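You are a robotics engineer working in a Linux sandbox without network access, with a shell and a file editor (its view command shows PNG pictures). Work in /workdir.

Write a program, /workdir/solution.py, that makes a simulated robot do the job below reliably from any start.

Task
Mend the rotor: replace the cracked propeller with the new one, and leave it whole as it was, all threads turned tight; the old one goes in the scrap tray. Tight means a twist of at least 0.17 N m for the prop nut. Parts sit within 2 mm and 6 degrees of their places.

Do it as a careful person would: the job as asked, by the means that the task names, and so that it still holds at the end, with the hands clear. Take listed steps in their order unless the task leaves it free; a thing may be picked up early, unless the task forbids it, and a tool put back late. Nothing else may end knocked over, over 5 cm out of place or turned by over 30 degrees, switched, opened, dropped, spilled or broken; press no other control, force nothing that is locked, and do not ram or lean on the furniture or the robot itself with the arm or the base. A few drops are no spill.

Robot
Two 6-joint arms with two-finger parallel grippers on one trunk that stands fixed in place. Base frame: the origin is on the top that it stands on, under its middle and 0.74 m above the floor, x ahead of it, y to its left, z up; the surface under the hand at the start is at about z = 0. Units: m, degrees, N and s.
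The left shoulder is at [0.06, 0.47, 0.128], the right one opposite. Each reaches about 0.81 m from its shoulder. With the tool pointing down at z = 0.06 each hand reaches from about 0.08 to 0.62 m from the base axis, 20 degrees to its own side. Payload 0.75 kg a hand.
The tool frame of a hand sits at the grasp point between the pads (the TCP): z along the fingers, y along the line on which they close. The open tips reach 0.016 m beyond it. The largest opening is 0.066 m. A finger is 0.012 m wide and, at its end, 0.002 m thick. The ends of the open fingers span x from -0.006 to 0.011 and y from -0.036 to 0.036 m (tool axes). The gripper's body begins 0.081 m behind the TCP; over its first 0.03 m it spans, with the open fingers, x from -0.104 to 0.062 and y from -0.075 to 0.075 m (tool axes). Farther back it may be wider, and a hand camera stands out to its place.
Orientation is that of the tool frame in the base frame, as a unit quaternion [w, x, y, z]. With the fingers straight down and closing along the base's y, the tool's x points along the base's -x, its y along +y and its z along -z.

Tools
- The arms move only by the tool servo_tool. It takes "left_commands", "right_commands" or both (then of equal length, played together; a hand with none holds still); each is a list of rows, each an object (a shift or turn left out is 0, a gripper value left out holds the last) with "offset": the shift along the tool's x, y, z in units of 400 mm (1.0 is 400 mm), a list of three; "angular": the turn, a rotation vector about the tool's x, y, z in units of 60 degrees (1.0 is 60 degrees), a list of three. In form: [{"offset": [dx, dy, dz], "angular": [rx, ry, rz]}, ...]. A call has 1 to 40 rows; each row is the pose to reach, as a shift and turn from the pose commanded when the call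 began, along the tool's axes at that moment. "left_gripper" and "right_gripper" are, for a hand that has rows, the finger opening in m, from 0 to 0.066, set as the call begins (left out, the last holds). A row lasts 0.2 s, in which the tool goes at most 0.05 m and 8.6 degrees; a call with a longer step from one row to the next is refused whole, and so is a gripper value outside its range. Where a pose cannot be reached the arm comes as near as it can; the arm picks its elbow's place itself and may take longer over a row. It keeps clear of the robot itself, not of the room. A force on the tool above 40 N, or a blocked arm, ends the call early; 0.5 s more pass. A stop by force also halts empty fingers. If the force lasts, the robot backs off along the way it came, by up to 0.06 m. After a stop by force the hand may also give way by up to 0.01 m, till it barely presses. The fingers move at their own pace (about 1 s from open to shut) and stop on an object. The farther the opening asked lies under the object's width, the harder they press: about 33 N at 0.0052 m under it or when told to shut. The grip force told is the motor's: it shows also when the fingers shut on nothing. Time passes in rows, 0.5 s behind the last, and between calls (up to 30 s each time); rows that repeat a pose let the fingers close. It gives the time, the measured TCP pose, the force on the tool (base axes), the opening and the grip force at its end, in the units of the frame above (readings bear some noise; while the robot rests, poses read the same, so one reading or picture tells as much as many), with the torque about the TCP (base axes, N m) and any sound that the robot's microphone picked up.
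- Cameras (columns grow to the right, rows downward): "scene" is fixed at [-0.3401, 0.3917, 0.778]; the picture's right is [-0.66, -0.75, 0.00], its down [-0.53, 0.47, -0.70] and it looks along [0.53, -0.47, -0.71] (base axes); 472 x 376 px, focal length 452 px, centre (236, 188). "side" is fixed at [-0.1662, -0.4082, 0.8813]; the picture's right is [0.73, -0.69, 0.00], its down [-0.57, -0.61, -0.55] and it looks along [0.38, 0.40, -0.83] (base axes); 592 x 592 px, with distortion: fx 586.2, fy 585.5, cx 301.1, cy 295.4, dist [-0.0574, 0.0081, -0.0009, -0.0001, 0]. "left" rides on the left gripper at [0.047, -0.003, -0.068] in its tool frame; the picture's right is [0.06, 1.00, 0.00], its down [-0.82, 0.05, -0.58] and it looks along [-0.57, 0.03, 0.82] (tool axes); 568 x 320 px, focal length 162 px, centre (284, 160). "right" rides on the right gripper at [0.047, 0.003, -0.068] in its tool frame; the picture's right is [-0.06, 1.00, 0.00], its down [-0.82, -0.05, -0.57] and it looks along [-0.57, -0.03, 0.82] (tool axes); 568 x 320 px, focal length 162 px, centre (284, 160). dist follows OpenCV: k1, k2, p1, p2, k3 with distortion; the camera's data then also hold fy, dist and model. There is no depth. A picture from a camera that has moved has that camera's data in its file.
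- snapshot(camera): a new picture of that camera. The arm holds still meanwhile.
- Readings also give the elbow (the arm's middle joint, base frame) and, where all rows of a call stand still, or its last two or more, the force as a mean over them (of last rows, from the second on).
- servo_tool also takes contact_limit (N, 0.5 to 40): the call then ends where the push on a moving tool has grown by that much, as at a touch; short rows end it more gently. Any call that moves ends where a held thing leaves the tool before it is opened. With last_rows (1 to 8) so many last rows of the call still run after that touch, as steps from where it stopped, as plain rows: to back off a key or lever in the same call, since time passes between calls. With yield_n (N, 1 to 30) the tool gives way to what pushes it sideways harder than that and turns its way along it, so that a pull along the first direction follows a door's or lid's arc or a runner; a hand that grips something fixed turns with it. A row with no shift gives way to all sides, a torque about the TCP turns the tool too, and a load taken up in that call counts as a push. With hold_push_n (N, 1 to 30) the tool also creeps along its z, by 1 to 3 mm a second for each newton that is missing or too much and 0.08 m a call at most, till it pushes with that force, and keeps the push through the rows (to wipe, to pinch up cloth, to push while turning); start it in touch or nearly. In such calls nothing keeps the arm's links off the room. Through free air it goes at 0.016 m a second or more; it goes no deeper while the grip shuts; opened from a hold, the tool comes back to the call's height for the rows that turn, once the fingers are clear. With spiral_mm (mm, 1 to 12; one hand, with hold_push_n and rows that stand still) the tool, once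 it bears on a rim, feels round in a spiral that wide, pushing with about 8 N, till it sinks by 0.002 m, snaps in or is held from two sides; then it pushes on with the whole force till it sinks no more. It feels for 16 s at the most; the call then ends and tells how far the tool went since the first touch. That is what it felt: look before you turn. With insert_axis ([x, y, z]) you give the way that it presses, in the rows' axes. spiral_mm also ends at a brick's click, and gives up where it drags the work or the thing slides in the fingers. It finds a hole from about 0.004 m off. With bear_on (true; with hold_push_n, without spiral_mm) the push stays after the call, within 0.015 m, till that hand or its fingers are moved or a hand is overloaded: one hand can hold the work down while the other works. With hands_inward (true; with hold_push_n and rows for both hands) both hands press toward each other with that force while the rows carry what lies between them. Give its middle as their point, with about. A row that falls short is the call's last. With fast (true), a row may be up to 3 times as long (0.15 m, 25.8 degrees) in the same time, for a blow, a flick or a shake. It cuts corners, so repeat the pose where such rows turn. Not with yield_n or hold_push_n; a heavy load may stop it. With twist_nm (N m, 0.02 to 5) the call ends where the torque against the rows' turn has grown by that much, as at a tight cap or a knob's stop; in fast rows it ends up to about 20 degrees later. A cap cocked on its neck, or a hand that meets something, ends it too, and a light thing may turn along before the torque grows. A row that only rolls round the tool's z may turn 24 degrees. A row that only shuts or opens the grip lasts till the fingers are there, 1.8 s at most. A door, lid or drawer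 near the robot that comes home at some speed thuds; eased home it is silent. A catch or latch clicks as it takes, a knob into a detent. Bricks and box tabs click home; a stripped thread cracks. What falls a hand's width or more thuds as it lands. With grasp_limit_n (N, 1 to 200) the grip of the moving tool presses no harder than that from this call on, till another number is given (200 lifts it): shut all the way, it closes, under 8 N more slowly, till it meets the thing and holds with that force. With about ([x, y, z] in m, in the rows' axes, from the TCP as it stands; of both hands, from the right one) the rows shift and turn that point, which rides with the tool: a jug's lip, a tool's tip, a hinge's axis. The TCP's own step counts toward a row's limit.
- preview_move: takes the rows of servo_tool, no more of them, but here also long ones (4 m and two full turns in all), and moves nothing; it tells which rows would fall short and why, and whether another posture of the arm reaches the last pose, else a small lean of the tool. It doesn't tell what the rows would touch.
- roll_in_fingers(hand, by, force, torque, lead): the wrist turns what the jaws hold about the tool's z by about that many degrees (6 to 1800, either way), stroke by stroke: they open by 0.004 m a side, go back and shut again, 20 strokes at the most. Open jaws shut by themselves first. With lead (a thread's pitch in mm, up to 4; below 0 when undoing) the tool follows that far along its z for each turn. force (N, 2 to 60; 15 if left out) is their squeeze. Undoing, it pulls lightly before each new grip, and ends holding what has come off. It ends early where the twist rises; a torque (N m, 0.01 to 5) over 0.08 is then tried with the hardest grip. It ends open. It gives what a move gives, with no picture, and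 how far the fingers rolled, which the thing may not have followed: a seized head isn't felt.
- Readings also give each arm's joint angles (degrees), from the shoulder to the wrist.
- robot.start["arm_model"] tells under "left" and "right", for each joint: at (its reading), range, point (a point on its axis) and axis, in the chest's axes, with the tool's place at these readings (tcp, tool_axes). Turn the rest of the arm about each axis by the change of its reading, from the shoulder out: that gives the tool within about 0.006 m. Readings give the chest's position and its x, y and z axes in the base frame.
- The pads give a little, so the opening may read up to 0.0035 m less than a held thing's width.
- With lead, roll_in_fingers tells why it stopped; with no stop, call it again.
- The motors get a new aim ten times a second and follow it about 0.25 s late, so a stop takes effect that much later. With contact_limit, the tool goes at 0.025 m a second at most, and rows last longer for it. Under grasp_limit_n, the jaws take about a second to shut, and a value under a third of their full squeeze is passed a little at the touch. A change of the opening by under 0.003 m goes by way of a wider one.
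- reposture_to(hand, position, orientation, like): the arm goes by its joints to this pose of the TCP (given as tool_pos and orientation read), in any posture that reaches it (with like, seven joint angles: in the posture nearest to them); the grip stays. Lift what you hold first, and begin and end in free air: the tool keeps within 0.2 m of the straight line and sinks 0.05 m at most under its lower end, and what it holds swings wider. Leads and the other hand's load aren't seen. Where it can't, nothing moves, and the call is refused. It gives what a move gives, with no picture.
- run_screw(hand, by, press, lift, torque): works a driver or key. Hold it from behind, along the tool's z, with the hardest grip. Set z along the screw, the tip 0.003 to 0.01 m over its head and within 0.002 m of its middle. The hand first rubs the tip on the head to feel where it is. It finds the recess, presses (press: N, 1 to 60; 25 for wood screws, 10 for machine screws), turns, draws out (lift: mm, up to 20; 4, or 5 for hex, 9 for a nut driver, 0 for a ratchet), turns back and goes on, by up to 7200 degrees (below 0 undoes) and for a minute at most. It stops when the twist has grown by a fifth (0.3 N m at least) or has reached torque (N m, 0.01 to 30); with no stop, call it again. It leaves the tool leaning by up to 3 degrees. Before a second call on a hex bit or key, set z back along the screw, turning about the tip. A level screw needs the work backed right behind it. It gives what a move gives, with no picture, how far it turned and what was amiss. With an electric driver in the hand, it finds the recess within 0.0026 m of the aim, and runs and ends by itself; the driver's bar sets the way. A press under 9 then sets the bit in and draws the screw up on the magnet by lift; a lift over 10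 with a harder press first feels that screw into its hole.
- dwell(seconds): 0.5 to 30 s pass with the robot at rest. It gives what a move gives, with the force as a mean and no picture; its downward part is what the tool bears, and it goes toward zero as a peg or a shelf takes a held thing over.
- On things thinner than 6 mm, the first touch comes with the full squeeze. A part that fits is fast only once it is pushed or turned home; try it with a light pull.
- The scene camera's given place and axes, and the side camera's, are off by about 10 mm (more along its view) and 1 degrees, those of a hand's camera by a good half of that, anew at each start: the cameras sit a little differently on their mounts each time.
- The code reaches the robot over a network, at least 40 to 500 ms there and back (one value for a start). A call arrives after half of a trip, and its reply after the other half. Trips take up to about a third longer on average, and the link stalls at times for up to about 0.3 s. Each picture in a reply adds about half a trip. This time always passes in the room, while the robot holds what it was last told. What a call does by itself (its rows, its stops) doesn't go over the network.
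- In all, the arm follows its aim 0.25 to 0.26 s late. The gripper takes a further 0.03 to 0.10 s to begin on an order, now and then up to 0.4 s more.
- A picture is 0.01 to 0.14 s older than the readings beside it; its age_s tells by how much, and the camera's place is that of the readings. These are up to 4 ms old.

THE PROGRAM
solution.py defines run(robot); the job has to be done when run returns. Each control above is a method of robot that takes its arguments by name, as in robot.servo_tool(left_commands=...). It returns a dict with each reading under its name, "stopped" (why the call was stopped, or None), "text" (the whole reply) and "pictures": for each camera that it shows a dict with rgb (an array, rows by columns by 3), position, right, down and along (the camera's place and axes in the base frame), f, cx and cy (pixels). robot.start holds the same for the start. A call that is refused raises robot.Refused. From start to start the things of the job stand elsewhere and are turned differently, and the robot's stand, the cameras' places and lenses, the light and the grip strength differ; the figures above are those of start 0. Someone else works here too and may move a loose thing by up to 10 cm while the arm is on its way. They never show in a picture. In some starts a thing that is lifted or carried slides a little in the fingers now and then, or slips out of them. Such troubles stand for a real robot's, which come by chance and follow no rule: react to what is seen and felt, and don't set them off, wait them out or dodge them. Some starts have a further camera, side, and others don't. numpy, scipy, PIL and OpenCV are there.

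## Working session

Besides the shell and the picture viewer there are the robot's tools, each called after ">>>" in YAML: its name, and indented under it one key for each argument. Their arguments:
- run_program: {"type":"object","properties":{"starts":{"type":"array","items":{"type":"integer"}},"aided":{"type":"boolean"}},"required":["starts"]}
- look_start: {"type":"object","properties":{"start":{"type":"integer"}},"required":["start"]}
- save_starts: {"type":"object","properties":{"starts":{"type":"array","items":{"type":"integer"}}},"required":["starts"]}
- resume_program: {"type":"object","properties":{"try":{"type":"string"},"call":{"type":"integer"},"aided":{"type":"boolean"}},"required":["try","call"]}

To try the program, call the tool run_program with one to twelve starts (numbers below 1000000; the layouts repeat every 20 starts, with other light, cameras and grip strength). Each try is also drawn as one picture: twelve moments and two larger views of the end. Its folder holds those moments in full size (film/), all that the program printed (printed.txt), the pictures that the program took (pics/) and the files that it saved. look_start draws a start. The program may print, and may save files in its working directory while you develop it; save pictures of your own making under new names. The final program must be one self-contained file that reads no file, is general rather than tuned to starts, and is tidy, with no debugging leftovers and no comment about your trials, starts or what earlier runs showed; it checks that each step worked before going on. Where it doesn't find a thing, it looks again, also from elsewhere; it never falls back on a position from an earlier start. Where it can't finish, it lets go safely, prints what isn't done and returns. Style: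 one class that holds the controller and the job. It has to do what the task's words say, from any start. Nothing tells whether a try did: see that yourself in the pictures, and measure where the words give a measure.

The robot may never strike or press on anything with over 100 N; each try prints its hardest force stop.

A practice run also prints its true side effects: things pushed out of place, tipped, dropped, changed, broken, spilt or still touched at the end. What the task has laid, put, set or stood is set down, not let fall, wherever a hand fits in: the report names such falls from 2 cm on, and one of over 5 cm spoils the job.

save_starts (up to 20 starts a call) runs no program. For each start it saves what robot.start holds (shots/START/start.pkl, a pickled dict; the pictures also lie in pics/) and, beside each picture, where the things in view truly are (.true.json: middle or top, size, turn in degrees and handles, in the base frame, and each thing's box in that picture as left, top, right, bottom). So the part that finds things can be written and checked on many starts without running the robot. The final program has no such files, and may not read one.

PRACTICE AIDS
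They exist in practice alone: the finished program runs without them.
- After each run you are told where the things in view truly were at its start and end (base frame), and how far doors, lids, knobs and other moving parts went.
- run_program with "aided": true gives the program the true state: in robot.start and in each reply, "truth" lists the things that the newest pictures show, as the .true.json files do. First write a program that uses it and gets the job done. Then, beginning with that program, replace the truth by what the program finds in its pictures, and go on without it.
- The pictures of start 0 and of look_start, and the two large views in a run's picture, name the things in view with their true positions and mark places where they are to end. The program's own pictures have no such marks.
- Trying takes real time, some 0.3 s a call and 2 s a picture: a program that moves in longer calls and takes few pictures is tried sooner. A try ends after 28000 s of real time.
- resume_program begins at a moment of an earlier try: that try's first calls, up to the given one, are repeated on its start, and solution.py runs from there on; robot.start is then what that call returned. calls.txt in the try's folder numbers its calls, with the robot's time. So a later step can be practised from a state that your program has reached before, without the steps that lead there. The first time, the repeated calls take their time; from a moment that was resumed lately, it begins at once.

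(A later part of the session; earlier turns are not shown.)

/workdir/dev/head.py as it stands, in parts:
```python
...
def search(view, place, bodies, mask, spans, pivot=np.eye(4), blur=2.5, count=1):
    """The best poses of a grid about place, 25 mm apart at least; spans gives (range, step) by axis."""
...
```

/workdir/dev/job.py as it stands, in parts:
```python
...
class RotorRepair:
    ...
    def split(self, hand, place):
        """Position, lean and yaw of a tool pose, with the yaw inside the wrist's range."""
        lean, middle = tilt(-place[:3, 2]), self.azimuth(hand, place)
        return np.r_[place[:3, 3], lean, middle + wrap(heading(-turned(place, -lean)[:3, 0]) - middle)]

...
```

View /workdir/pics/m.png

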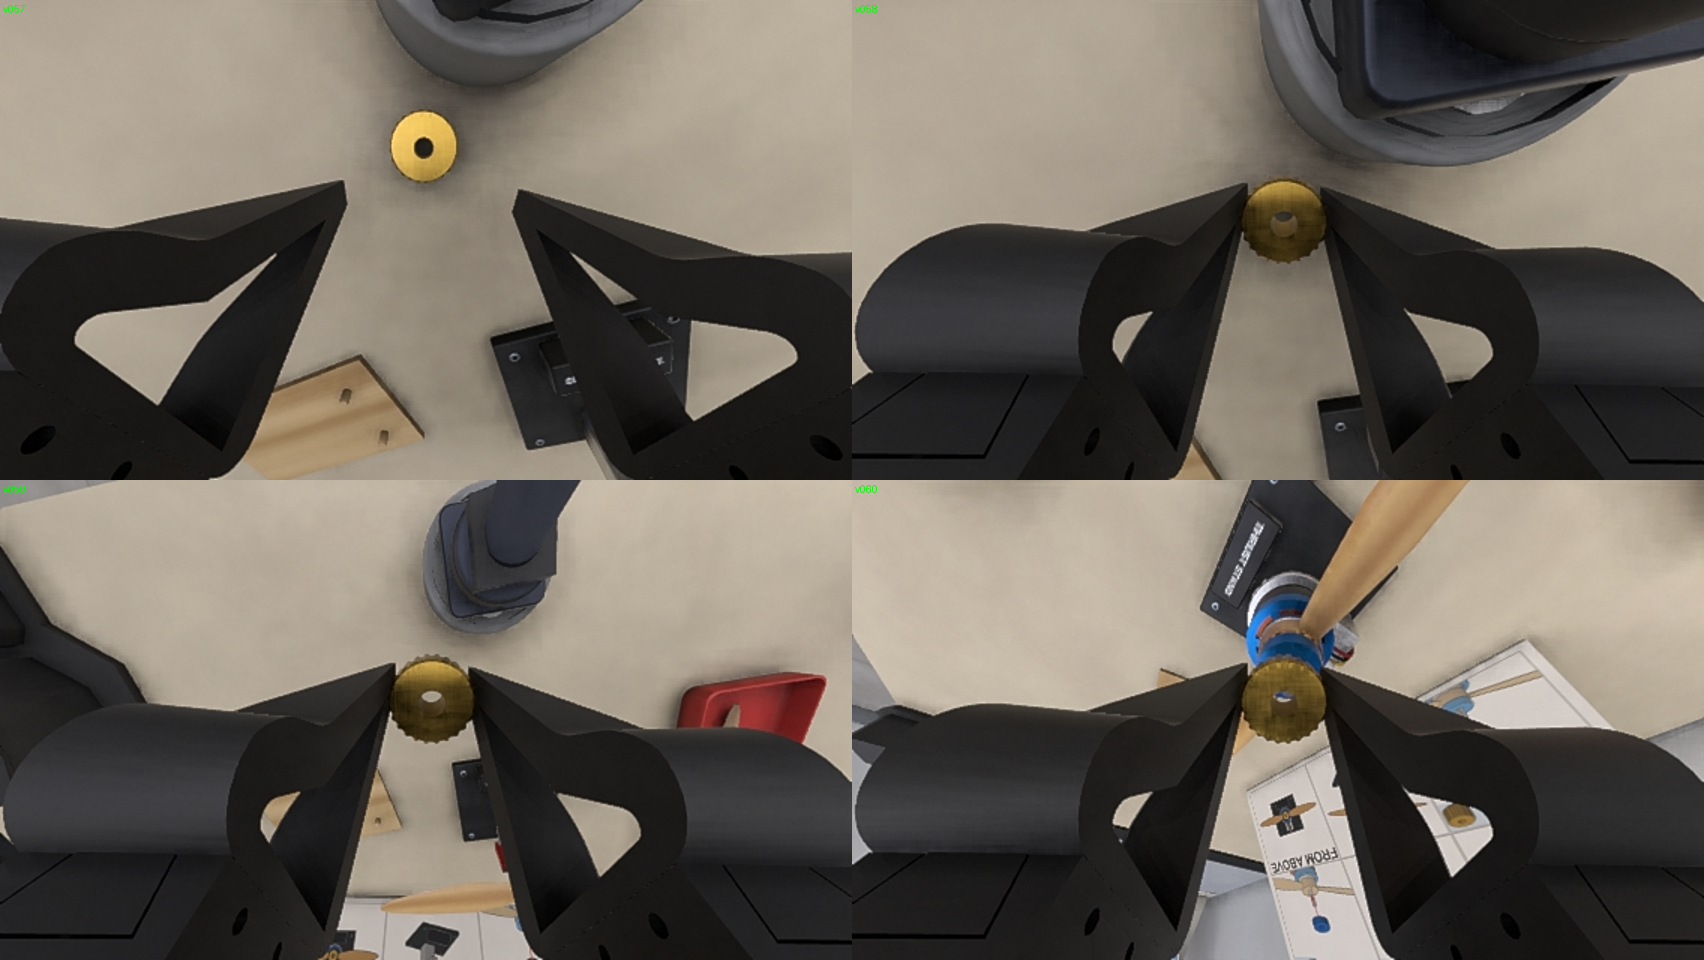

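```bash
cd /workdir; python3 - <<'E'
import re,glob,numpy as np
rows=[]
for f in sorted(glob.glob('runs/02[0-3]_start*/log.txt')):
    for l in open(f):
        m=re.search(r'\] grip (.*?) (v\d+) \[(.*?)\] ([\d.]+) \[(.*?)\] depth (\S+) (.*)',l)
        if m:
            v=np.array(m.group(3).split(),float); sc=float(m.group(4))
            rows.append((m.group(1),sc))
            if abs(v[3])>7 or sc<0.72 or abs(v[2])>3.5: print(f.split('/')[1],m.group(1)[:9],m.group(2),v,sc,m.group(5)[:20],m.group(6),m.group(7))
for n in set(r[0] for r in rows):
    s=np.array([r[1] for r in rows if r[0]==n]); print(n,len(s),np.percentile(s,[1,5,25,50]))
E
```

```text
020_start0 cracked p v026 [-0.02  0.05 -0.03  0.21  0.01 -0.1 ] 0.7 0.76 0.88 1.   0.    9.3 true(254,262,189 y-90 t1)
020_start0 cracked p v027 [ 0.14 -0.26  0.42 -0.43 -0.41  0.19] 0.71 0.76 0.88 1.   0.    9.8 true(252,258,181 y1 t2)
020_start0 cracked p v028 [-0.05 -0.08  0.12 -0.03  0.13 -0.03] 0.69 0.79 0.88 1.   0.    9.9 true(254,260,170 y1 t1)
020_start0 cracked p v029 [-0.06 -0.33  0.47 -0.17  0.22  0.04] 0.38 0.89 0.88 1.   0.    10.4 true(254,260,56 y1 t0)
020_start0 new prope v035 [-0.04  0.01  0.07  0.03  0.31  0.02] 0.71 0.82 1.   0.88 0.    13.4 true(141,-244,158 y-160 t1)
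020_start0 new prope v036 [-0.    0.16 -0.23  0.03  0.12 -0.01] 0.66 0.82 1.   0.88 0.    13.2 true(192,-249,179 y-160 t2)
020_start0 new prope v038 [-0.02 -0.32  0.39 -0.37  0.04  0.02] 0.71 0.82 1.   0.75 0.    13.8 true(202,10,166 y-90 t1)
020_start10 cracked p v032 [ 0.01 -1.24  1.09 -0.37  0.05  0.03] 0.44 1.   1.   1.   0.    13.2 true(353,220,53 y2 t1)
020_start10 new prope v038 [-0.04  0.17 -0.38  0.18 -0.26 -0.06] 0.56 0.62 1.   1.   0.    11.7 true(233,-234,159 y-176 t1)
020_start10 new prope v039 [ 0.05 -0.05  0.1  -0.02 -0.26  0.03] 0.58 0.59 1.   1.   0.    11.8 true(205,-244,180 y-175 t1)
020_start10 new prope v040 [ 0.   -0.17  0.41 -0.11  0.2  -0.01] 0.64 0.64 1.   1.   0.    12.2 true(199,-253,183 y90 t1)
020_start10 new prope v041 [-0.1  -0.17  0.16 -0.33  0.4   0.  ] 0.65 0.97 0.98 1.   0.    12.4 true(301,-41,165 y90 t1)
020_start10 prop nut v057 [ 0.02 -1.19  3.58 -0.94  0.27 -0.05] 0.93 0.99 0.89 17.0 true(180,11,28 y177 t2)
020_start11 cracked p v022 [ 0.14  0.06 -0.15  0.12 -0.75 -0.  ] 0.7 0.72 0.88 1.   0.    12.6 true(309,252,203 y-90 t1)
020_start11 cracked p v023 [-0.03 -0.01  0.04  0.03  0.1  -0.02] 0.67 0.72 0.88 1.   0.    12.6 true(308,255,199 y-90 t1)
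020_start11 cracked p v024 [-0.01 -0.03  0.05  0.04  0.05 -0.03] 0.62 0.72 0.88 1.   0.    12.7 true(307,253,186 y-90 t1)
020_start11 cracked p v026 [-0.    0.06 -0.05  0.05  0.04  0.  ] 0.63 0.72 0.88 1.   0.    12.6 true(307,265,187 y-90 t2)
020_start11 cracked p v027 [ 0.05 -0.18  0.27 -0.24 -0.1   0.1 ] 0.58 0.79 0.88 1.   0.    12.9 true(305,262,183 y0 t1)
020_start11 cracked p v028 [ 0.03  0.05 -0.05  0.02 -0.14  0.02] 0.58 0.79 0.88 1.   0.    12.9 true(307,260,173 y0 t0)
020_start11 cracked p v029 [-0.05  0.23 -0.37  0.03  0.13  0.01] 0.3 0.76 0.88 1.   0.    12.5 true(307,262,55 y0 t0)
020_start11 new prope v035 [-0.05 -0.01  0.01 -0.12  0.42  0.02] 0.7 0.8  1.   0.88 0.    11.4 true(149,-298,162 y149 t2)
020_start11 new prope v036 [-0.   -0.03  0.01 -0.08  0.04 -0.03] 0.68 0.83 1.   0.88 0.    11.4 true(191,-240,180 y149 t1)
020_start11 new prope v037 [ 0.08 -0.59  0.8   0.21 -0.74 -0.07] 0.62 0.74 1.   0.88 0.    12.2 true(195,-245,181 y-90 t1)
020_start11 new prope v038 [-0.07  0.19 -0.29 -0.3   0.27  0.11] 0.62 0.8  1.   0.88 0.    11.9 true(250,8,161 y-90 t2)
020_start2 cracked p v030 [-0.03 -0.37  0.33 -0.11  0.16  0.03] 0.48 1.   1.   1.   0.    12.1 true(358,207,57 y-1 t1)
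020_start2 new prope v037 [-0.06 -0.08  0.13  0.1   0.11  0.04] 0.71 0.85 1.   1.   0.    12.9 true(199,-249,179 y61 t2)
020_start2 new prope v038 [ 0.04  0.05 -0.09 -0.12 -0.25 -0.02] 0.66 0.85 1.   1.   0.    12.8 true(202,-250,182 y90 t1)
020_start2 new prope v039 [-0.03 -0.12 -3.98 -0.19 -0.12  0.1 ] 0.72 0.85 1.   1.   0.    8.9 true(301,-43,158 y90 t1)
020_start2 prop wash v048 [ 0.08  0.44 -4.21  1.07 -0.54 -0.03] 0.96 0.86 1.   3.2 true(184,-29,149 y-73 t2)
020_start4 cracked p v022 [ 0.07  0.04 -0.14  0.11 -0.49 -0.01] 0.7 0.75 0.75 1.   0.    12.8 true(355,299,201 y-90 t1)
020_start4 cracked p v023 [-0.01 -0.04  0.08  0.01  0.03 -0.02] 0.69 0.75 0.75 1.   0.    12.9 true(354,301,200 y-90 t1)
020_start4 cracked p v024 [ 0.02  0.01 -0.02  0.01 -0.06  0.02] 0.67 0.75 0.75 1.   0.    12.9 true(352,298,187 y-90 t0)
020_start4 cracked p v026 [ 0.01 -0.09  0.19 -0.    0.1  -0.02] 0.67 0.76 0.75 1.   0.    13.1 true(355,314,193 y-90 t2)
020_start4 cracked p v027 [ 0.19 -0.3   0.42 -0.4  -0.75  0.18] 0.58 0.79 0.75 1.   0.    13.5 true(353,311,184 y0 t1)
020_start4 cracked p v028 [ 0.07 -0.22  0.34 -0.13 -0.22  0.03] 0.59 0.79 0.75 1.   0.    13.9 true(355,310,175 y0 t0)
020_start4 cracked p v029 [-0.15  0.71 -1.03  0.4   0.2  -0.01] 0.28 0.77 0.75 1.   0.    12.8 true(357,309,56 y0 t0)
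020_start4 new prope v034 [-0.09  0.61  0.43  0.03  0.56 -0.74] 0.7 1.   1.   1.   0.    15.5 true(239,-291,81 y-137 t5)
020_start4 new prope v035 [ 0.02  0.42 -0.31  0.14  0.07 -0.03] 0.69 1.   1.   1.   0.    15.1 true(240,-288,160 y-136 t5)
020_start5 cracked p v021 [-0.13 -0.19  0.55  1.07  0.57  0.13] 0.69 1.   0.5  1.   0.    12.4 true(201,-39,172 y-90 t1)
020_start5 cracked p v029 [ 0.04  0.02  0.01 -0.04 -0.19  0.09] 0.38 1.   0.5  1.   0.    12.5 true(259,207,58 y0 t1)
020_start5 new prope v036 [-0.08 -0.28 -5.2  -0.21  0.35 -1.61] 0.63 0.64 1.   1.   0.    5.5 true(203,-234,171 y-57 t2)
020_start5 new prope v037 [ 0.02  0.33 -0.49  0.48 -0.29 -0.02] 0.68 0.62 1.   1.   0.    5.0 true(201,-244,176 y88 t1)
020_start5 new prope v038 [-0.04  0.01 -3.04 -0.18  0.28 -1.86] 0.66 0.82 0.86 1.   0.    2.0 true(197,-43,155 y86 t1)
020_start6 cracked p v022 [ 0.09  0.03 -0.15  0.07 -0.31  0.02] 0.69 0.79 0.88 1.   0.    12.3 true(318,254,187 y-90 t2)
020_start6 cracked p v023 [ 0.01  0.01  0.    0.02 -0.1  -0.01] 0.71 0.79 0.88 1.   0.    12.3 true(317,256,190 y-90 t2)
020_start6 cracked p v024 [-0.02 -0.02  0.03  0.03  0.12 -0.  ] 0.7 0.79 0.88 1.   0.    12.3 true(317,253,183 y-90 t1)
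020_start6 cracked p v026 [ 0.02  0.02 -0.03 -0.03 -0.16 -0.  ] 0.7 0.79 0.88 1.   0.    12.3 true(306,261,192 y-90 t1)
020_start6 cracked p v027 [-0.01 -0.09  0.2  -0.03  0.15  0.03] 0.56 0.79 0.88 1.   0.    12.5 true(302,259,180 y0 t1)
020_start6 cracked p v028 [ 0.    0.06 -0.07  0.04  0.01  0.02] 0.56 0.82 0.88 1.   0.    12.4 true(303,259,170 y0 t1)
020_start6 cracked p v029 [-0.06 -0.07  0.08 -0.09  0.14  0.02] 0.28 0.79 0.88 1.   0.    12.5 true(304,259,54 y0 t1)
020_start6 new prope v035 [ 0.02  0.1  -0.06  0.18  0.31  0.05] 0.65 0.75 1.   1.   0.    13.1 true(272,-294,158 y35 t1)
020_start6 new prope v036 [ 0.02  0.03 -0.07 -0.09 -0.18 -0.  ] 0.68 0.75 1.   1.   0.    13.1 true(193,-245,175 y35 t1)
020_start6 new prope v037 [ 0.05 -0.04  0.1   0.19 -0.2  -0.04] 0.69 0.78 1.   1.   0.    13.2 true(194,-249,179 y89 t2)
020_start6 new prope v038 [-0.13 -0.23  0.31 -0.26  0.31  0.03] 0.62 0.76 1.   1.   0.    13.5 true(250,7,162 y90 t2)
020_start7 cracked p v029 [-0.09 -0.74  0.95 -0.35  0.56 -0.01] 0.41 0.9  0.75 1.   0.    13.8 true(259,211,55 y2 t1)
020_start7 new prope v054 [-0.11 -1.09  0.12 -0.99  0.65  1.02] 0.59 0.43 0.5  0.5  0.    11.6 true(176,-263,85 y-65 t7)
020_start7 new prope v055 [ 0.03  0.01  0.01  0.07 -0.28  0.  ] 0.57 0.36 0.35 0.5  0.    11.6 true(179,-261,162 y-65 t7)
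020_start7 new prope v056 [-0.01 -0.03  0.13 -0.09 -0.06  0.01] 0.58 0.35 0.41 0.38 0.    11.7 true(193,-236,183 y-65 t6)
020_start7 new prope v057 [-0.07 -0.09  0.29 -0.12  0.53 -0.01] 0.55 0.36 0.3  0.5  0.    12.0 true(195,-233,181 y-63 t1)
020_start7 new prope v058 [ 0.04  0.12 -0.46  0.22 -0.07  0.01] 0.56 0.42 0.36 0.5  0.    11.6 true(157,-254,168 y-63 t1)
020_start7 new prope v059 [ 0.01 -0.14  0.16 -0.05 -0.21  0.01] 0.63 0.56 0.98 0.88 0.    11.7 true(159,-254,60 y-64 t1)
020_start7 new prope v072 [-0.13 -1.62 -0.   -0.9   0.23 -0.43] 0.59 0.48 0.6  0.5  0.    11.9 true(176,-267,85 y-65 t7)
020_start7 new prope v073 [ 0.   -0.01 -0.04  0.12  0.34 -0.01] 0.57 0.38 0.83 0.5  0.    11.9 true(178,-264,162 y-64 t7)
020_start7 new prope v074 [-0.04 -0.04  0.1  -0.06  0.28  0.01] 0.59 0.37 0.6  0.5  0.    11.9 true(192,-236,180 y-64 t6)
020_start7 new prope v075 [-0.06 -0.08  0.29 -0.16  0.07 -0.01] 0.57 0.35 0.37 0.62 0.    12.2 true(195,-234,179 y-63 t1)
020_start7 new prope v076 [ 0.05  0.08 -0.27  0.18 -0.09  0.04] 0.55 0.38 0.46 0.5  0.    11.9 true(159,-255,167 y-63 t1)
020_start7 new prope v077 [-0.06  0.01 -0.14  0.07  0.68 -0.01] 0.57 0.55 0.64 0.75 0.    11.8 true(160,-254,59 y-64 t1)
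020_start7 new prope v085 [ 0.2   0.45 -1.19 -1.8  -0.57  6.2 ] 0.51 0.42 0.9  0.5  0.    11.6 true(176,-270,86 y-57 t7)
020_start7 new prope v086 [-0.27  0.17  0.63  1.27  1.05  0.3 ] 0.56 0.4  0.45 0.5  0.    12.1 true(178,-268,162 y-56 t7)
020_start7 new prope v087 [-0.02 -0.01 -0.01  0.01  0.23  0.  ] 0.56 0.33 0.46 0.5  0.    12.1 true(194,-238,180 y-57 t6)
020_start7 new prope v088 [-0.09 -0.06  0.18 -0.01  0.49 -0.03] 0.53 0.38 0.33 0.49 0.    12.3 true(197,-235,180 y-63 t2)
020_start7 new prope v089 [ 0.05  0.04 -0.06  0.03 -0.46  0.04] 0.53 0.34 0.61 0.62 0.    12.2 true(157,-256,167 y-63 t2)
020_start7 new prope v090 [-0.03 -0.06 -0.13 -0.01  0.29 -0.  ] 0.54 0.78 0.93 1.   0.    12.1 true(161,-253,59 y-64 t3)
020_start7 new prope v094 [-0.08  1.09 -0.55 -0.46 -0.5   0.66] 0.52 0.39 0.98 0.41 0.    13.0 true(182,-272,85 y-60 t8)
020_start7 new prope v095 [ 0.04 -0.02  0.19 -0.11 -0.42  0.02] 0.51 0.39 0.38 0.37 0.    13.1 true(186,-271,162 y-59 t8)
020_start7 new prope v096 [-0.04 -0.02 -0.15  0.1   0.52 -0.01] 0.51 0.53 0.32 0.57 0.    13.0 true(193,-237,184 y-60 t7)
020_start7 new prope v097 [-0.11 -0.11  0.33 -0.17  0.4  -0.05] 0.48 0.2  0.35 0.81 0.    13.3 true(196,-234,181 y-63 t1)
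020_start7 new prope v098 [ 0.11  0.11 -0.28  0.11 -0.88  0.07] 0.48 0.58 0.42 0.76 0.    13.0 true(159,-251,168 y-64 t1)
020_start7 new prope v099 [-0.06 -0.17  0.01  0.21  1.08 -0.  ] 0.52 0.92 0.91 0.88 0.    12.9 true(160,-253,59 y-64 t2)
020_start7 new prope v104 [-0.15 -1.08 -0.98 -0.03  0.86  0.98] 0.59 0.1  0.37 0.25 0.    8.4 true(193,-261,82 y-62 t17)
020_start7 new prope v105 [-0.01  0.04 -0.15  0.12  0.4  -0.01] 0.58 0.15 0.35 0.19 0.    8.2 true(195,-258,162 y-62 t17)
020_start7 new prope v106 [-0.02 -0.07  0.01  0.04  0.2   0.01] 0.61 0.14 0.29 0.25 0.    8.2 true(190,-235,183 y-61 t16)
020_start7 new prope v107 [-0.08 -0.15  0.26 -0.11  0.25 -0.03] 0.55 0.11 0.11 0.14 0.    8.4 true(194,-231,181 y-63 t1)
020_start7 new prope v108 [ 0.03  0.16 -0.36  0.24  0.06  0.02] 0.56 0.37 0.29 0.38 0.    8.1 true(158,-252,168 y-63 t1)
020_start7 new prope v109 [-0.01 -0.12  0.08 -0.11 -0.14  0.02] 0.6 0.83 0.48 0.5  0.    8.1 true(159,-251,60 y-64 t1)
020_start7 new prope v113 [-0.17 -0.13 -0.54 -0.02  1.15  0.2 ] 0.6 0.24 0.63 0.25 0.    9.4 true(188,-262,82 y-61 t12)
020_start7 new prope v114 [-0.    0.07  0.01  0.02  0.31 -0.01] 0.6 0.29 0.23 0.25 0.    9.4 true(190,-260,164 y-61 t12)
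020_start7 new prope v115 [-0.01 -0.02 -0.04  0.01 -0.02  0.01] 0.59 0.23 0.34 0.25 0.    9.4 true(192,-237,183 y-61 t11)
020_start7 new prope v116 [-0.07 -0.07  0.38 -0.09  0.39 -0.03] 0.57 0.19 0.22 0.25 0.    9.7 true(195,-233,181 y-63 t1)
020_start7 new prope v117 [-0.01  0.06 -0.5   0.26  0.48  0.03] 0.56 0.39 0.39 0.5  0.    9.3 true(160,-254,168 y-63 t1)
020_start7 new prope v118 [ 0.03 -0.15  0.19 -0.17 -0.55  0.  ] 0.59 0.86 0.3  0.5  0.    9.4 true(160,-253,61 y-64 t1)
020_start7 new prope v122 [-0.14 -0.51 -0.42 -0.61  0.21  0.5 ] 0.59 0.36 0.92 0.5  0.    12.7 true(178,-269,85 y-63 t8)
020_start7 new prope v123 [ 0.01  0.01  0.05  0.04  0.24 -0.  ] 0.56 0.37 0.49 0.25 0.    12.8 true(180,-268,162 y-62 t8)
020_start7 new prope v124 [-0.01 -0.03 -0.07  0.04  0.14 -0.01] 0.57 0.33 0.44 0.38 0.    12.7 true(195,-238,181 y-63 t7)
020_start7 new prope v125 [-0.07 -0.08  0.38 -0.12  0.2  -0.03] 0.56 0.31 0.44 0.38 0.    13.0 true(197,-235,180 y-63 t1)
020_start7 new prope v126 [ 0.06  0.06 -0.3   0.06 -0.39  0.03] 0.54 0.42 0.69 0.5  0.    12.8 true(161,-255,169 y-63 t1)
020_start7 new prope v127 [-0.04 -0.01 -0.1   0.06  0.33  0.01] 0.56 0.77 0.68 0.62 0.    12.7 true(160,-255,62 y-64 t1)
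020_start7 new prope v131 [-0.04  0.09 -0.52  0.01  0.05  0.17] 0.67 0.48 0.67 0.88 0.    9.9 true(185,-260,85 y-63 t13)
020_start7 new prope v132 [-0.   -0.14  0.1   0.04  0.   -0.  ] 0.66 0.5  0.67 0.75 0.    9.9 true(186,-260,161 y-63 t13)
020_start7 new prope v133 [ 0.    0.22 -0.25  0.21  0.27 -0.02] 0.64 0.47 0.66 0.75 0.    9.7 true(192,-238,182 y-63 t11)
020_start7 new prope v134 [-0.04 -0.17  0.27 -0.25  0.04  0.  ] 0.63 0.46 0.63 0.88 0.    10.0 true(195,-234,180 y-63 t1)
020_start7 new prope v135 [-0.02  0.11 -0.31  0.19  0.02 -0.  ] 0.63 0.49 0.99 0.88 0.    9.7 true(158,-252,167 y-63 t1)
020_start7 new prope v136 [-0.01 -0.04  0.1  -0.16  0.08  0.03] 0.62 0.79 0.67 0.88 0.    9.8 true(159,-253,61 y-64 t1)
020_start8 cracked p v021 [-0.03 -0.07 -0.79  0.42 -0.06  0.02] 0.68 0.73 1.   1.   0.    12.4 true(251,11,166 y-90 t1)
020_start8 cracked p v029 [-0.05 -0.06  0.09 -0.13  0.25  0.05] 0.37 0.79 0.88 1.   0.    12.9 true(304,259,56 y1 t1)
020_start8 new prope v034 [-0.01 -1.88 -0.55 -0.62 -0.41 -1.42] 0.66 1.   1.   0.75 0.    13.2 true(227,-304,28 y90 t4)
020_start8 new prope v036 [ 0.04  0.04 -0.1   0.07 -0.17 -0.03] 0.65 0.77 1.   0.75 0.    13.3 true(205,-245,182 y88 t4)
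020_start8 new prope v037 [ 0.01  0.11 -0.17 -0.05 -0.01 -0.02] 0.7 0.78 1.   0.75 0.    13.2 true(205,-246,182 y90 t1)
020_start8 new prope v038 [-0.06 -0.28  0.26 -0.43  0.18  0.03] 0.7 0.78 1.   0.75 0.    13.4 true(251,10,164 y90 t1)
020_start9 cracked p v022 [ 0.04  0.01 -0.16  0.02 -0.28  0.06] 0.67 0.69 0.62 1.   0.    10.6 true(241,254,200 y-90 t1)
020_start9 cracked p v023 [ 0.41 -0.89  1.49  0.09 -1.12 -0.2 ] 0.65 0.69 0.62 1.   0.    12.1 true(239,258,198 y-90 t1)
020_start9 cracked p v024 [ 0.    0.14 -0.29 -0.06 -0.29  0.08] 0.68 0.69 0.62 1.   0.    11.8 true(239,254,185 y-91 t1)
020_start9 cracked p v027 [-0.11  0.23 -0.26  0.05  0.5   0.02] 0.68 0.75 0.62 1.   0.    10.9 true(250,260,185 y-1 t1)
020_start9 cracked p v028 [ 0.05  0.02 -0.04  0.06 -0.17  0.04] 0.65 0.75 0.62 1.   0.    10.8 true(254,260,171 y-1 t1)
020_start9 cracked p v029 [-0.04 -0.36 -3.1  -0.17  0.64  0.46] 0.22 0.68 0.88 1.   0.    7.7 true(254,260,47 y-1 t2)
020_start9 new prope v038 [ 0.1   0.06 -0.08 -0.08 -0.41  0.  ] 0.69 1.   1.   0.88 0.    14.0 true(202,8,163 y-90 t1)
021_start1 cracked p v022 [ 0.11 -0.21  0.3   0.29 -0.51 -0.09] 0.7 0.9  0.88 1.   0.    12.3 true(310,271,179 y-90 t1)
021_start1 cracked p v023 [ 0.06 -0.11  0.18  0.16 -0.23 -0.05] 0.68 0.86 0.88 1.   0.    12.5 true(308,274,190 y-90 t2)
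021_start1 cracked p v024 [-0.05  0.12 -0.2  -0.16  0.2   0.04] 0.7 0.86 0.88 1.   0.    12.3 true(310,270,184 y-90 t1)
021_start1 cracked p v027 [-0.03 -0.04  0.02 -0.25  0.07  0.18] 0.65 1.   0.88 1.   0.    12.3 true(299,257,184 y-1 t1)
021_start1 cracked p v028 [-0.   -0.08  0.1  -0.03  0.06 -0.01] 0.65 1.   0.88 1.   0.    12.4 true(303,256,169 y0 t0)
021_start1 cracked p v029 [-0.06 -0.05  0.04 -0.05  0.29  0.03] 0.32 1.   0.88 1.   0.    12.5 true(305,256,54 y0 t0)
021_start1 new prope v036 [ 0.01 -0.11  0.18  0.04  0.01  0.  ] 0.69 0.76 1.   1.   0.    9.9 true(196,-315,160 y-55 t19)
021_start1 new prope v038 [-0.04 -0.03  0.04 -0.    0.16 -0.07] 0.68 0.76 1.   1.   0.    9.8 true(191,-243,182 y-90 t2)
021_start1 new prope v039 [-0.05 -0.25  0.35 -0.27  0.02  0.02] 0.67 0.76 1.   1.   0.    10.2 true(251,9,163 y-90 t2)
< truncated lines 126-140 >
...p v021 [-0.27  0.99 -0.57  0.52  0.64  0.48] 0.66 0.7  0.75 1.   0.    11.2 true(251,8,167 y-89 t0)
021_start14 cracked p v022 [ 0.13  0.05 -0.08  0.56 -0.8  -0.25] 0.63 0.7  0.75 1.   0.    11.1 true(295,262,180 y-89 t1)
021_start14 cracked p v023 [ 0.21 -0.34  0.6   0.15 -0.75 -0.09] 0.61 0.7  0.75 1.   0.    11.7 true(294,265,192 y-90 t2)
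021_start14 cracked p v024 [-0.22  0.27 -0.55 -0.28  0.9   0.15] 0.66 0.7  0.75 1.   0.    11.1 true(297,262,185 y-90 t1)
021_start14 cracked p v026 [ 0.04  0.05 -0.03 -0.04 -0.27  0.01] 0.66 0.7  0.75 1.   0.    11.1 true(298,262,197 y-90 t1)
021_start14 cracked p v027 [-0.04  0.03  0.03 -0.22  0.3   0.17] 0.61 0.77 0.75 1.   0.    11.1 true(296,258,187 y-1 t1)
021_start14 cracked p v028 [ 0.    0.05 -0.08  0.03 -0.09 -0.02] 0.59 0.77 0.75 1.   0.    11.1 true(299,257,172 y0 t1)
021_start14 cracked p v029 [-0.04 -0.27  0.37 -0.17  0.42  0.11] 0.24 0.73 0.75 1.   0.    11.4 true(301,257,53 y0 t1)
021_start14 new prope v036 [ 0.15  0.17 -0.03 -0.02 -0.33  0.05] 0.67 0.72 1.   1.   0.    12.8 true(326,-376,158 y-3 t1)
021_start14 new prope v037 [-0.17 -0.11 -2.8  -0.1   0.77  0.33] 0.68 0.7  1.   1.   0.    10.0 true(186,-235,177 y-2 t0)
021_start14 new prope v039 [-0.09 -0.27  0.32 -0.2   0.42  0.03] 0.64 0.93 1.   1.   0.    10.1 true(250,9,159 y90 t1)
021_start15 cracked p v023 [ 0.1   0.08 -0.03  0.22 -0.41 -0.13] 0.69 0.83 0.88 1.   0.    12.7 true(194,250,189 y-90 t1)
021_start15 cracked p v024 [-0.02 -0.01  0.   -0.05  0.07  0.  ] 0.68 0.83 0.88 1.   0.    12.7 true(192,254,194 y-91 t2)
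021_start15 cracked p v027 [ 0.02 -0.11  0.09 -0.12 -0.11 -0.03] 0.6 0.83 0.88 1.   0.    12.7 true(205,265,192 y-91 t3)
021_start15 cracked p v028 [-0.05 -0.03  0.1  -0.17  0.47  0.2 ] 0.67 0.9  0.88 1.   0.    12.8 true(202,259,183 y-1 t1)
021_start15 cracked p v029 [-0.    0.01 -0.02  0.01  0.06 -0.  ] 0.67 0.9  0.88 1.   0.    12.8 true(205,259,172 y-1 t1)
021_start15 cracked p v030 [-0.02 -0.16  0.22 -0.1   0.08  0.06] 0.33 0.87 0.88 1.   0.    13.0 true(204,256,55 y-2 t1)
021_start15 new prope v036 [ 0.05 -0.91  0.35 -0.4  -0.62 -0.45] 0.67 0.79 1.   0.88 0.    11.9 true(222,-252,32 y136 t1)
021_start15 new prope v037 [ 0.1  -0.13  0.23  0.21 -0.3  -0.15] 0.68 0.69 1.   0.88 0.    12.1 true(225,-249,164 y135 t2)
021_start15 new prope v038 [ 0.02 -0.21  0.37 -0.13 -0.51 -0.02] 0.67 0.71 1.   0.88 0.    12.5 true(204,-243,179 y135 t1)
021_start15 new prope v039 [-0.11 -0.28  0.4  -0.15  0.26  0.14] 0.66 0.69 1.   0.88 0.    12.9 true(202,-244,181 y91 t2)
021_start15 new prope v040 [-0.06  0.04 -0.11 -0.02  0.39 -0.  ] 0.65 0.72 1.   0.88 0.    12.8 true(151,9,165 y90 t1)
021_start16 cracked p v022 [-0.07 -0.35  0.4  -0.22  0.24  0.02] 0.71 0.74 1.   1.   0.    13.1 true(175,68,166 y-89 t2)
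021_start16 cracked p v023 [ 0.1   0.33 -0.41  0.53 -0.44 -0.06] 0.63 0.71 1.   1.   0.    12.7 true(213,267,189 y-89 t1)
021_start16 cracked p v024 [-0.01 -0.06  0.07 -0.18  0.04  0.01] 0.62 0.74 1.   1.   0.    12.8 true(212,269,195 y-90 t2)
021_start16 cracked p v025 [ 0.01  0.03 -0.06 -0.01 -0.05  0.01] 0.61 0.74 1.   1.   0.    12.7 true(212,266,186 y-89 t1)
021_start16 cracked p v027 [ 0.03 -0.01  0.11  0.2  -0.21 -0.06] 0.61 0.73 1.   1.   0.    12.8 true(204,264,195 y-90 t2)
021_start16 cracked p v028 [-0.09 -0.54  0.76 -0.68  0.51  0.09] 0.64 0.77 1.   1.   0.    13.6 true(202,259,187 y1 t1)
021_start16 cracked p v029 [-0.03 -0.06  0.09 -0.03  0.17 -0.02] 0.61 0.74 1.   1.   0.    13.7 true(204,259,172 y1 t1)
021_start16 cracked p v030 [ 0.01  0.54 -0.8   0.23 -0.05  0.04] 0.33 0.86 1.   1.   0.    12.9 true(204,258,56 y2 t0)
021_start16 new prope v037 [ 0.   -0.16  0.14  0.01 -0.29  0.01] 0.69 0.72 1.   0.75 0.    10.3 true(251,-201,161 y112 t12)
021_start16 new prope v038 [ 0.02 -0.04 -0.04 -0.34 -0.13 -0.01] 0.63 0.72 1.   0.75 0.    10.2 true(209,-250,183 y112 t11)
021_start16 new prope v039 [-0.06  0.26 -0.23  0.37  0.45  0.07] 0.69 0.7  1.   0.75 0.    10.0 true(211,-253,184 y91 t2)
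021_start16 new prope v040 [-0.11 -0.18  0.3  -0.17  0.45  0.01] 0.68 0.72 1.   0.75 0.    10.3 true(151,8,169 y90 t1)
021_start18 prop wash v017 [-0.03  3.49 -3.85  8.26 -0.14  0.  ] 0.84 0.71 0.91 3.3 true(149,11,163 y-89 t1)
021_start18 prop wash v018 [-0.08 -2.47  4.35 -5.34 -0.11  0.07] 0.84 0.62 0.94 7.7 true(264,83,165 y-54 t9)
021_start18 cracked p v024 [-0.   -0.05  0.11  0.02  0.01 -0.04] 0.71 0.73 0.75 1.   0.    12.7 true(210,261,195 y-90 t2)
021_start18 cracked p v025 [ 0.02  0.   -0.01  0.01 -0.09  0.02] 0.71 0.73 0.75 1.   0.    12.7 true(211,257,187 y-90 t1)
021_start18 cracked p v027 [-0.01  0.02 -0.02 -0.01  0.09  0.  ] 0.71 0.77 0.75 1.   0.    12.7 true(205,265,194 y-90 t2)
021_start18 cracked p v028 [ 0.12 -0.17  0.37 -0.12 -0.4   0.09] 0.66 0.77 0.75 1.   0.    13.1 true(204,260,187 y-1 t1)
021_start18 cracked p v029 [-0.01 -0.12  0.13 -0.05  0.12 -0.02] 0.64 0.77 0.75 1.   0.    13.2 true(207,259,173 y0 t0)
021_start18 cracked p v030 [-0.06  0.23 -0.3   0.06  0.15  0.02] 0.31 0.77 0.75 1.   0.    12.9 true(208,258,54 y-1 t1)
021_start18 new prope v037 [ 0.08  0.26 -0.28  0.38 -0.17 -0.03] 0.59 0.82 1.   0.75 0.    11.5 true(133,-205,157 y58 t2)
021_start18 new prope v038 [-0.06  0.04 -0.1  -0.21  0.24  0.03] 0.67 0.82 1.   0.75 0.    11.4 true(191,-242,172 y58 t2)
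021_start18 new prope v040 [-0.14 -0.64  0.81 -0.36  0.35 -0.01] 0.66 0.82 1.   0.75 0.    12.6 true(150,7,164 y90 t1)
021_start19 cracked p v023 [-0.03 -0.14 -4.21 -0.25  0.33  0.43] 0.75 0.73 1.   1.   0.    8.6 true(174,64,155 y-89 t2)
021_start19 cracked p v024 [-0.14  0.09 -0.15  0.13 -0.05 -0.1 ] 0.69 0.73 1.   1.   0.    8.4 true(211,254,180 y-89 t1)
021_start19 cracked p v025 [ 0.06 -0.04  0.08  0.03  0.06 -0.03] 0.68 0.73 1.   1.   0.    8.5 true(209,259,189 y-89 t2)
021_start19 cracked p v028 [-0.04 -0.12  0.19  0.01  0.07 -0.05] 0.67 0.73 1.   1.   0.    8.5 true(202,264,190 y-89 t2)
021_start19 cracked p v029 [ 0.11 -0.35  0.57 -0.44 -0.08  0.14] 0.69 0.76 1.   1.   0.    9.1 true(199,259,186 y1 t1)
021_start19 cracked p v030 [-0.01  0.02 -0.04  0.02 -0.14 -0.01] 0.66 0.76 1.   1.   0.    9.0 true(201,259,174 y1 t0)
021_start19 cracked p v031 [-0.1   0.51 -0.73  0.22  0.4   0.05] 0.33 0.7  1.   1.   0.    8.3 true(201,258,54 y0 t0)
021_start19 new prope v039 [ 0.06 -0.13  0.1  -0.1  -0.41  0.04] 0.65 0.83 1.   0.88 0.    11.9 true(196,-246,184 y80 t1)
021_start19 new prope v040 [-0.08 -0.41  0.57 -0.13  0.22 -0.04] 0.65 0.83 1.   0.88 0.    12.5 true(196,-246,184 y90 t1)
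021_start19 new prope v041 [-0.02  0.31 -0.38  0.06  0.19  0.02] 0.71 0.87 1.   0.88 0.    12.1 true(151,7,166 y90 t1)
021_start33 cracked p v026 [-0.09  0.31 -0.27  0.18  0.59 -0.06] 0.66 0.72 0.75 1.   0.    13.1 true(351,315,195 y-89 t1)
021_start33 cracked p v027 [ 0.01 -1.    1.64 -0.87  0.33  0.14] 0.68 0.76 0.75 1.   0.    14.7 true(348,309,187 y0 t1)
021_start33 cracked p v028 [-0.06 -0.2   0.32 -0.12  0.26 -0.04] 0.64 0.76 0.62 0.89 0.    15.0 true(352,307,173 y0 t1)
021_start33 cracked p v029 [-0.04  1.02 -1.54  0.48  0.26  0.03] 0.32 0.73 0.75 1.   0.    13.5 true(354,307,53 y1 t1)
021_start33 new prope v035 [ 0.13  1.67 -1.12  0.64 -0.22  0.19] 0.66 1.   0.92 1.   0.    9.4 true(196,-299,80 y-96 t1)
021_start33 new prope v036 [ 0.19  0.45 -0.45  0.23 -0.58  0.17] 0.67 1.   0.92 0.92 0.    9.0 true(197,-298,165 y-97 t1)
021_start33 new prope v037 [-0.16 -1.53  1.32 -0.61  0.6   0.01] 0.69 0.89 1.   0.82 0.    10.3 true(196,-245,184 y-97 t0)
021_start33 new prope v038 [ 0.26  0.86 -0.82  0.08 -1.06 -0.02] 0.67 1.   1.   0.75 0.    9.5 true(198,-243,184 y-90 t1)
021_start33 new prope v039 [-0.25 -0.1  -0.    0.39  0.79 -0.04] 0.64 1.   1.   1.   0.    9.5 true(300,55,166 y-90 t2)
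021_start7 cracked p v029 [-0.11  0.39 -0.45  0.08 -0.13  0.01] 0.41 0.9  1.   1.   0.    12.9 true(250,210,58 y3 t1)
021_start7 new prope v036 [-0.15  0.16 -0.17  0.58  0.5   0.11] 0.65 0.7  1.   0.88 0.    10.6 true(159,-249,162 y-64 t1)
021_start7 new prope v037 [ 0.09  0.1  -0.14 -0.3  -0.44 -0.01] 0.67 0.74 1.   0.88 0.    10.4 true(198,-246,183 y-63 t1)
021_start7 new prope v039 [ 0.01 -0.3   0.28 -0.67  0.29 -0.06] 0.68 0.71 0.99 0.75 0.    11.8 true(202,-43,170 y-90 t1)
022_start101 new prope v044 [-0.01  0.01 -0.01  0.17  0.43  0.  ] 0.7 0.72 1.   1.   0.    10.1 true(196,-314,165 y-55 t19)
022_start101 new prope v052 [ 0.02 -0.04  0.09 -0.03 -0.08 -0.01] 0.71 0.72 1.   1.   0.    8.7 true(192,-243,182 y-91 t1)
022_start104 new prope v043 [ 0.04  0.31 -0.24  0.28  0.07  0.68] 0.63 1.   1.   0.5  0.    14.0 true(237,-289,83 y-135 t5)
022_start104 new prope v044 [-0.04  0.08 -0.09  0.01  0.17 -0.06] 0.67 1.   1.   0.62 0.    13.9 true(237,-287,165 y-135 t5)
022_start104 new prope v049 [-0.34  1.65 -1.43  0.56 -0.65  0.02] 0.57 0.52 0.4  0.6  0.    9.1 true(206,-268,80 y-107 t179)
022_start104 new prope v050 [ 0.07  0.25 -0.3   0.14  0.11  0.04] 0.61 0.37 0.4  0.7  0.    8.8 true(205,-267,163 y-106 t179)
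022_start104 new prope v051 [-0.21 -0.29  0.46 -0.26  0.12 -0.25] 0.68 0.56 0.5  0.6  0.    9.3 true(198,-240,183 y-106 t180)
022_start104 new prope v052 [ 0.55 -0.08 -0.33  0.09 -0.98  0.39] 0.58 0.37 0.51 0.6  0.    9.0 true(196,-239,185 y-90 t178)
022_start104 new prope v053 [-0.01  0.16 -0.13 -0.06 -0.3  -0.  ] 0.47 0.33 0.45 0.6  0.    8.9 true(299,58,167 y-90 t178)
022_start105 new prope v044 [-0.1  -0.04  0.03 -0.27  0.21 -0.08] 0.71 0.77 1.   0.75 0.    12.8 true(317,-186,153 y-54 t2)
022_start105 new prope v051 [ 0.01 -0.17  0.27  0.06 -0.16  0.12] 0.69 0.7  1.   0.88 0.    7.3 true(205,-237,182 y-56 t2)
022_start105 new prope v052 [-0.05 -0.04  0.09  0.06  0.16 -0.09] 0.7 0.71 1.   0.88 0.    7.4 true(201,-243,185 y-90 t1)
022_start105 new prope v053 [ 0.02  0.02 -0.18 -0.4   0.15 -0.07] 0.69 0.71 1.   0.88 0.    7.2 true(199,-42,167 y-90 t1)
022_start115 cracked p v031 [-0.06 -0.53  0.02 -0.28 -0.33 -0.16] 0.69 0.97 1.   0.88 0.    13.2 true(241,68,12 y-75 t19)
022_start117 cracked p v031 [ 0.03  0.46 -1.09  0.09  0.12  0.21] 0.69 0.81 1.   0.75 0.    13.0 true(193,-45,7 y-73 t2)
023_start200 cracked p v022 [ 0.    0.1  -4.13 -0.07 -0.06  0.31] 0.92 0.79 0.75 1.   0.    9.1 true(259,249,180 y-89 t1)
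023_start200 new prope v035 [-0.13 -0.81 -0.31 -0.42  0.53 -0.21] 0.71 1.   0.88 1.   0.    12.2 true(141,-243,27 y-162 t2)
023_start200 new prope v036 [-0.11  0.06 -0.04  0.2   0.47  0.01] 0.66 0.77 0.88 1.   0.    12.2 true(141,-240,156 y-161 t1)
023_start200 new prope v037 [ 0.01 -0.07  0.03 -0.16 -0.11 -0.05] 0.62 0.74 0.75 1.   0.    12.2 true(193,-249,177 y-161 t2)
023_start200 new prope v039 [-0.1  -0.54  0.66 -0.54  0.53  0.03] 0.6 0.77 0.75 1.   0.    13.2 true(204,8,162 y-90 t1)
023_start200 prop nut v061 [-0.28  0.08 -0.28 -2.2  -0.33 -0.09] 0.62 0.41 0.72 15.2 true(249,174,27 y144 t1)
023_start200 prop nut v062 [ 0.12  0.35 -1.11 -1.4  -0.6  -0.09] 0.66 0.48 0.75 14.2 true(253,169,160 y144 t1)
023_start201 new prope v038 [ 0.09 -0.16  0.32  0.06 -0.48 -0.08] 0.66 0.76 1.   1.   0.    10.2 true(193,-245,186 y-90 t1)
023_start201 new prope v039 [-0.06 -0.05 -0.03 -0.22  0.34  0.06] 0.62 0.76 1.   1.   0.    10.2 true(251,7,167 y-90 t1)
023_start202 new prope v037 [ 0.07  0.2  -0.33  0.08 -0.13 -0.05] 0.61 0.74 1.   0.88 0.    12.7 true(201,-252,181 y90 t1)
023_start202 new prope v038 [-0.05 -0.16  0.27 -0.34  0.15  0.01] 0.7 0.74 1.   0.88 0.    13.0 true(300,-44,165 y90 t1)
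023_start203 new prope v037 [ 0.04  0.2  -0.2   0.13 -0.1   0.02] 0.66 0.83 1.   0.75 0.    12.2 true(255,-359,162 y66 t2)
023_start203 new prope v038 [ 0.04  0.02 -0.05 -0.05 -0.12  0.02] 0.59 0.8  1.   0.75 0.    12.2 true(201,-249,184 y66 t1)
023_start203 new prope v040 [-0.04 -0.16  0.11 -0.27  0.12 -0.04] 0.64 0.8  1.   0.75 0.    12.6 true(198,7,167 y90 t0)
023_start204 new prope v035 [ 0.11  1.65 -0.84  0.32  0.09 -0.69] 0.67 1.   1.   1.   0.    12.6 true(238,-291,83 y-136 t5)
023_start204 new prope v036 [ 0.1   0.61 -0.63  0.08 -0.36  0.01] 0.68 1.   1.   1.   0.    11.9 true(239,-288,161 y-136 t5)
023_start204 new prope v037 [ 0.05  0.35 -0.15  0.22 -0.27  0.11] 0.7 1.   1.   1.   0.    11.8 true(194,-242,178 y-136 t6)
023_start204 new prope v038 [ 0.04 -1.38  1.15 -0.42  0.02 -0.13] 0.6 0.72 1.   0.75 0.    12.9 true(194,-241,181 y-90 t1)
023_start204 new prope v039 [ 0.01  0.93 -0.81  0.62 -0.04  0.19] 0.59 1.   1.   1.   0.    12.1 true(299,58,161 y-90 t1)
023_start205 new prope v038 [-0.03 -0.22  0.28 -0.29 -0.03 -0.04] 0.65 0.79 1.   1.   0.    13.8 true(200,-42,166 y-90 t1)
023_start206 new prope v039 [ 0.03  0.08 -0.13  0.01 -0.07 -0.04] 0.66 0.81 1.   0.88 0.    12.3 true(191,-245,174 y35 t1)
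023_start206 new prope v040 [ 0.02 -0.22  0.33  0.03 -0.18  0.  ] 0.71 0.78 1.   0.88 0.    12.6 true(193,-249,180 y89 t1)
023_start206 new prope v041 [-0.09 -0.07  0.02 -0.14  0.23 -0.01] 0.69 0.81 1.   0.88 0.    12.6 true(250,9,160 y90 t2)
023_start207 new prope v036 [-0.03  0.09 -0.13  0.16  0.01  0.13] 0.7 0.66 1.   0.75 0.    11.6 true(159,-247,161 y-62 t1)
023_start207 new prope v037 [ 0.02 -0.12  0.19 -0.2  -0.11 -0.04] 0.71 0.66 1.   0.88 0.    11.7 true(197,-246,182 y-62 t0)
023_start207 new prope v039 [-0.01 -0.05 -0.02 -0.34 -0.04 -0.06] 0.63 0.74 1.   0.88 0.    11.5 true(201,-42,166 y-90 t1)
023_start208 cracked p v021 [-0.13 -0.24 -1.09  0.33  0.8   0.14] 0.7 0.74 0.88 1.   0.    12.7 true(251,11,169 y-90 t0)
023_start208 new prope v035 [ 0.   -1.49 -0.46 -0.36 -0.33 -1.29] 0.67 1.   1.   0.62 0.    13.2 true(228,-302,28 y90 t4)
023_start208 prop nut v058 [ -0.53   0.12  -4.89 -25.76   0.31  -0.06] 0.62 0.14 0.82 12.9 true(61,-52,25 y131 t2)
023_start208 prop nut v059 [-0.09  0.09 -0.11  0.2  -0.14  0.05] 0.6 0.11 0.82 12.8 true(61,-57,170 y131 t0)
023_start208 prop nut v060 [ 0.04  0.06  0.23  0.5   0.49 -0.01] 0.64 0.19 0.83 12.9 true(245,15,161 y82 t24)
023_start209 cracked p v022 [-0.33  0.08 -5.67  1.53  1.28 -0.72] 0.87 0.7  1.   1.   0.    7.3 true(240,255,176 y-91 t0)
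023_start209 new prope v039 [ 0.01 -0.08  0.02 -0.27 -0.02  0.01] 0.67 0.8  1.   1.   0.    13.8 true(202,9,169 y-90 t1)
023_start210 new prope v036 [ 0.02  0.29 -0.17  0.18 -0.03 -0.  ] 0.71 0.85 1.   1.   0.    13.1 true(235,-235,159 y-176 t1)
023_start210 new prope v039 [-0.04 -0.15  0.2  -0.24  0.14  0.01] 0.69 0.88 1.   1.   0.    13.4 true(301,-43,164 y-90 t1)
023_start211 new prope v037 [-0.12  0.14 -0.12  0.03  0.68 -0.02] 0.66 0.72 1.   1.   0.    11.6 true(149,-300,162 y149 t1)
023_start211 new prope v038 [ 0.02 -0.    0.    0.06 -0.07  0.01] 0.65 0.72 1.   1.   0.    11.6 true(191,-241,180 y149 t1)
023_start211 new prope v039 [ 0.13 -0.21  0.37  0.22 -0.59 -0.02] 0.65 0.73 1.   1.   0.    12.0 true(195,-246,181 y-91 t1)
023_start211 new prope v040 [-0.07 -0.17  0.12 -0.42  0.38  0.07] 0.59 0.74 1.   1.   0.    12.1 true(251,8,163 y-90 t2)
prop nut 168 [0.62   0.8135 0.91   0.95  ]
prop washer 221 [0.8  0.82 0.86 0.9 ]
cracked propeller 317 [0.28 0.41 0.7  0.83]
new propeller 240 [0.48 0.54 0.62 0.68]
```

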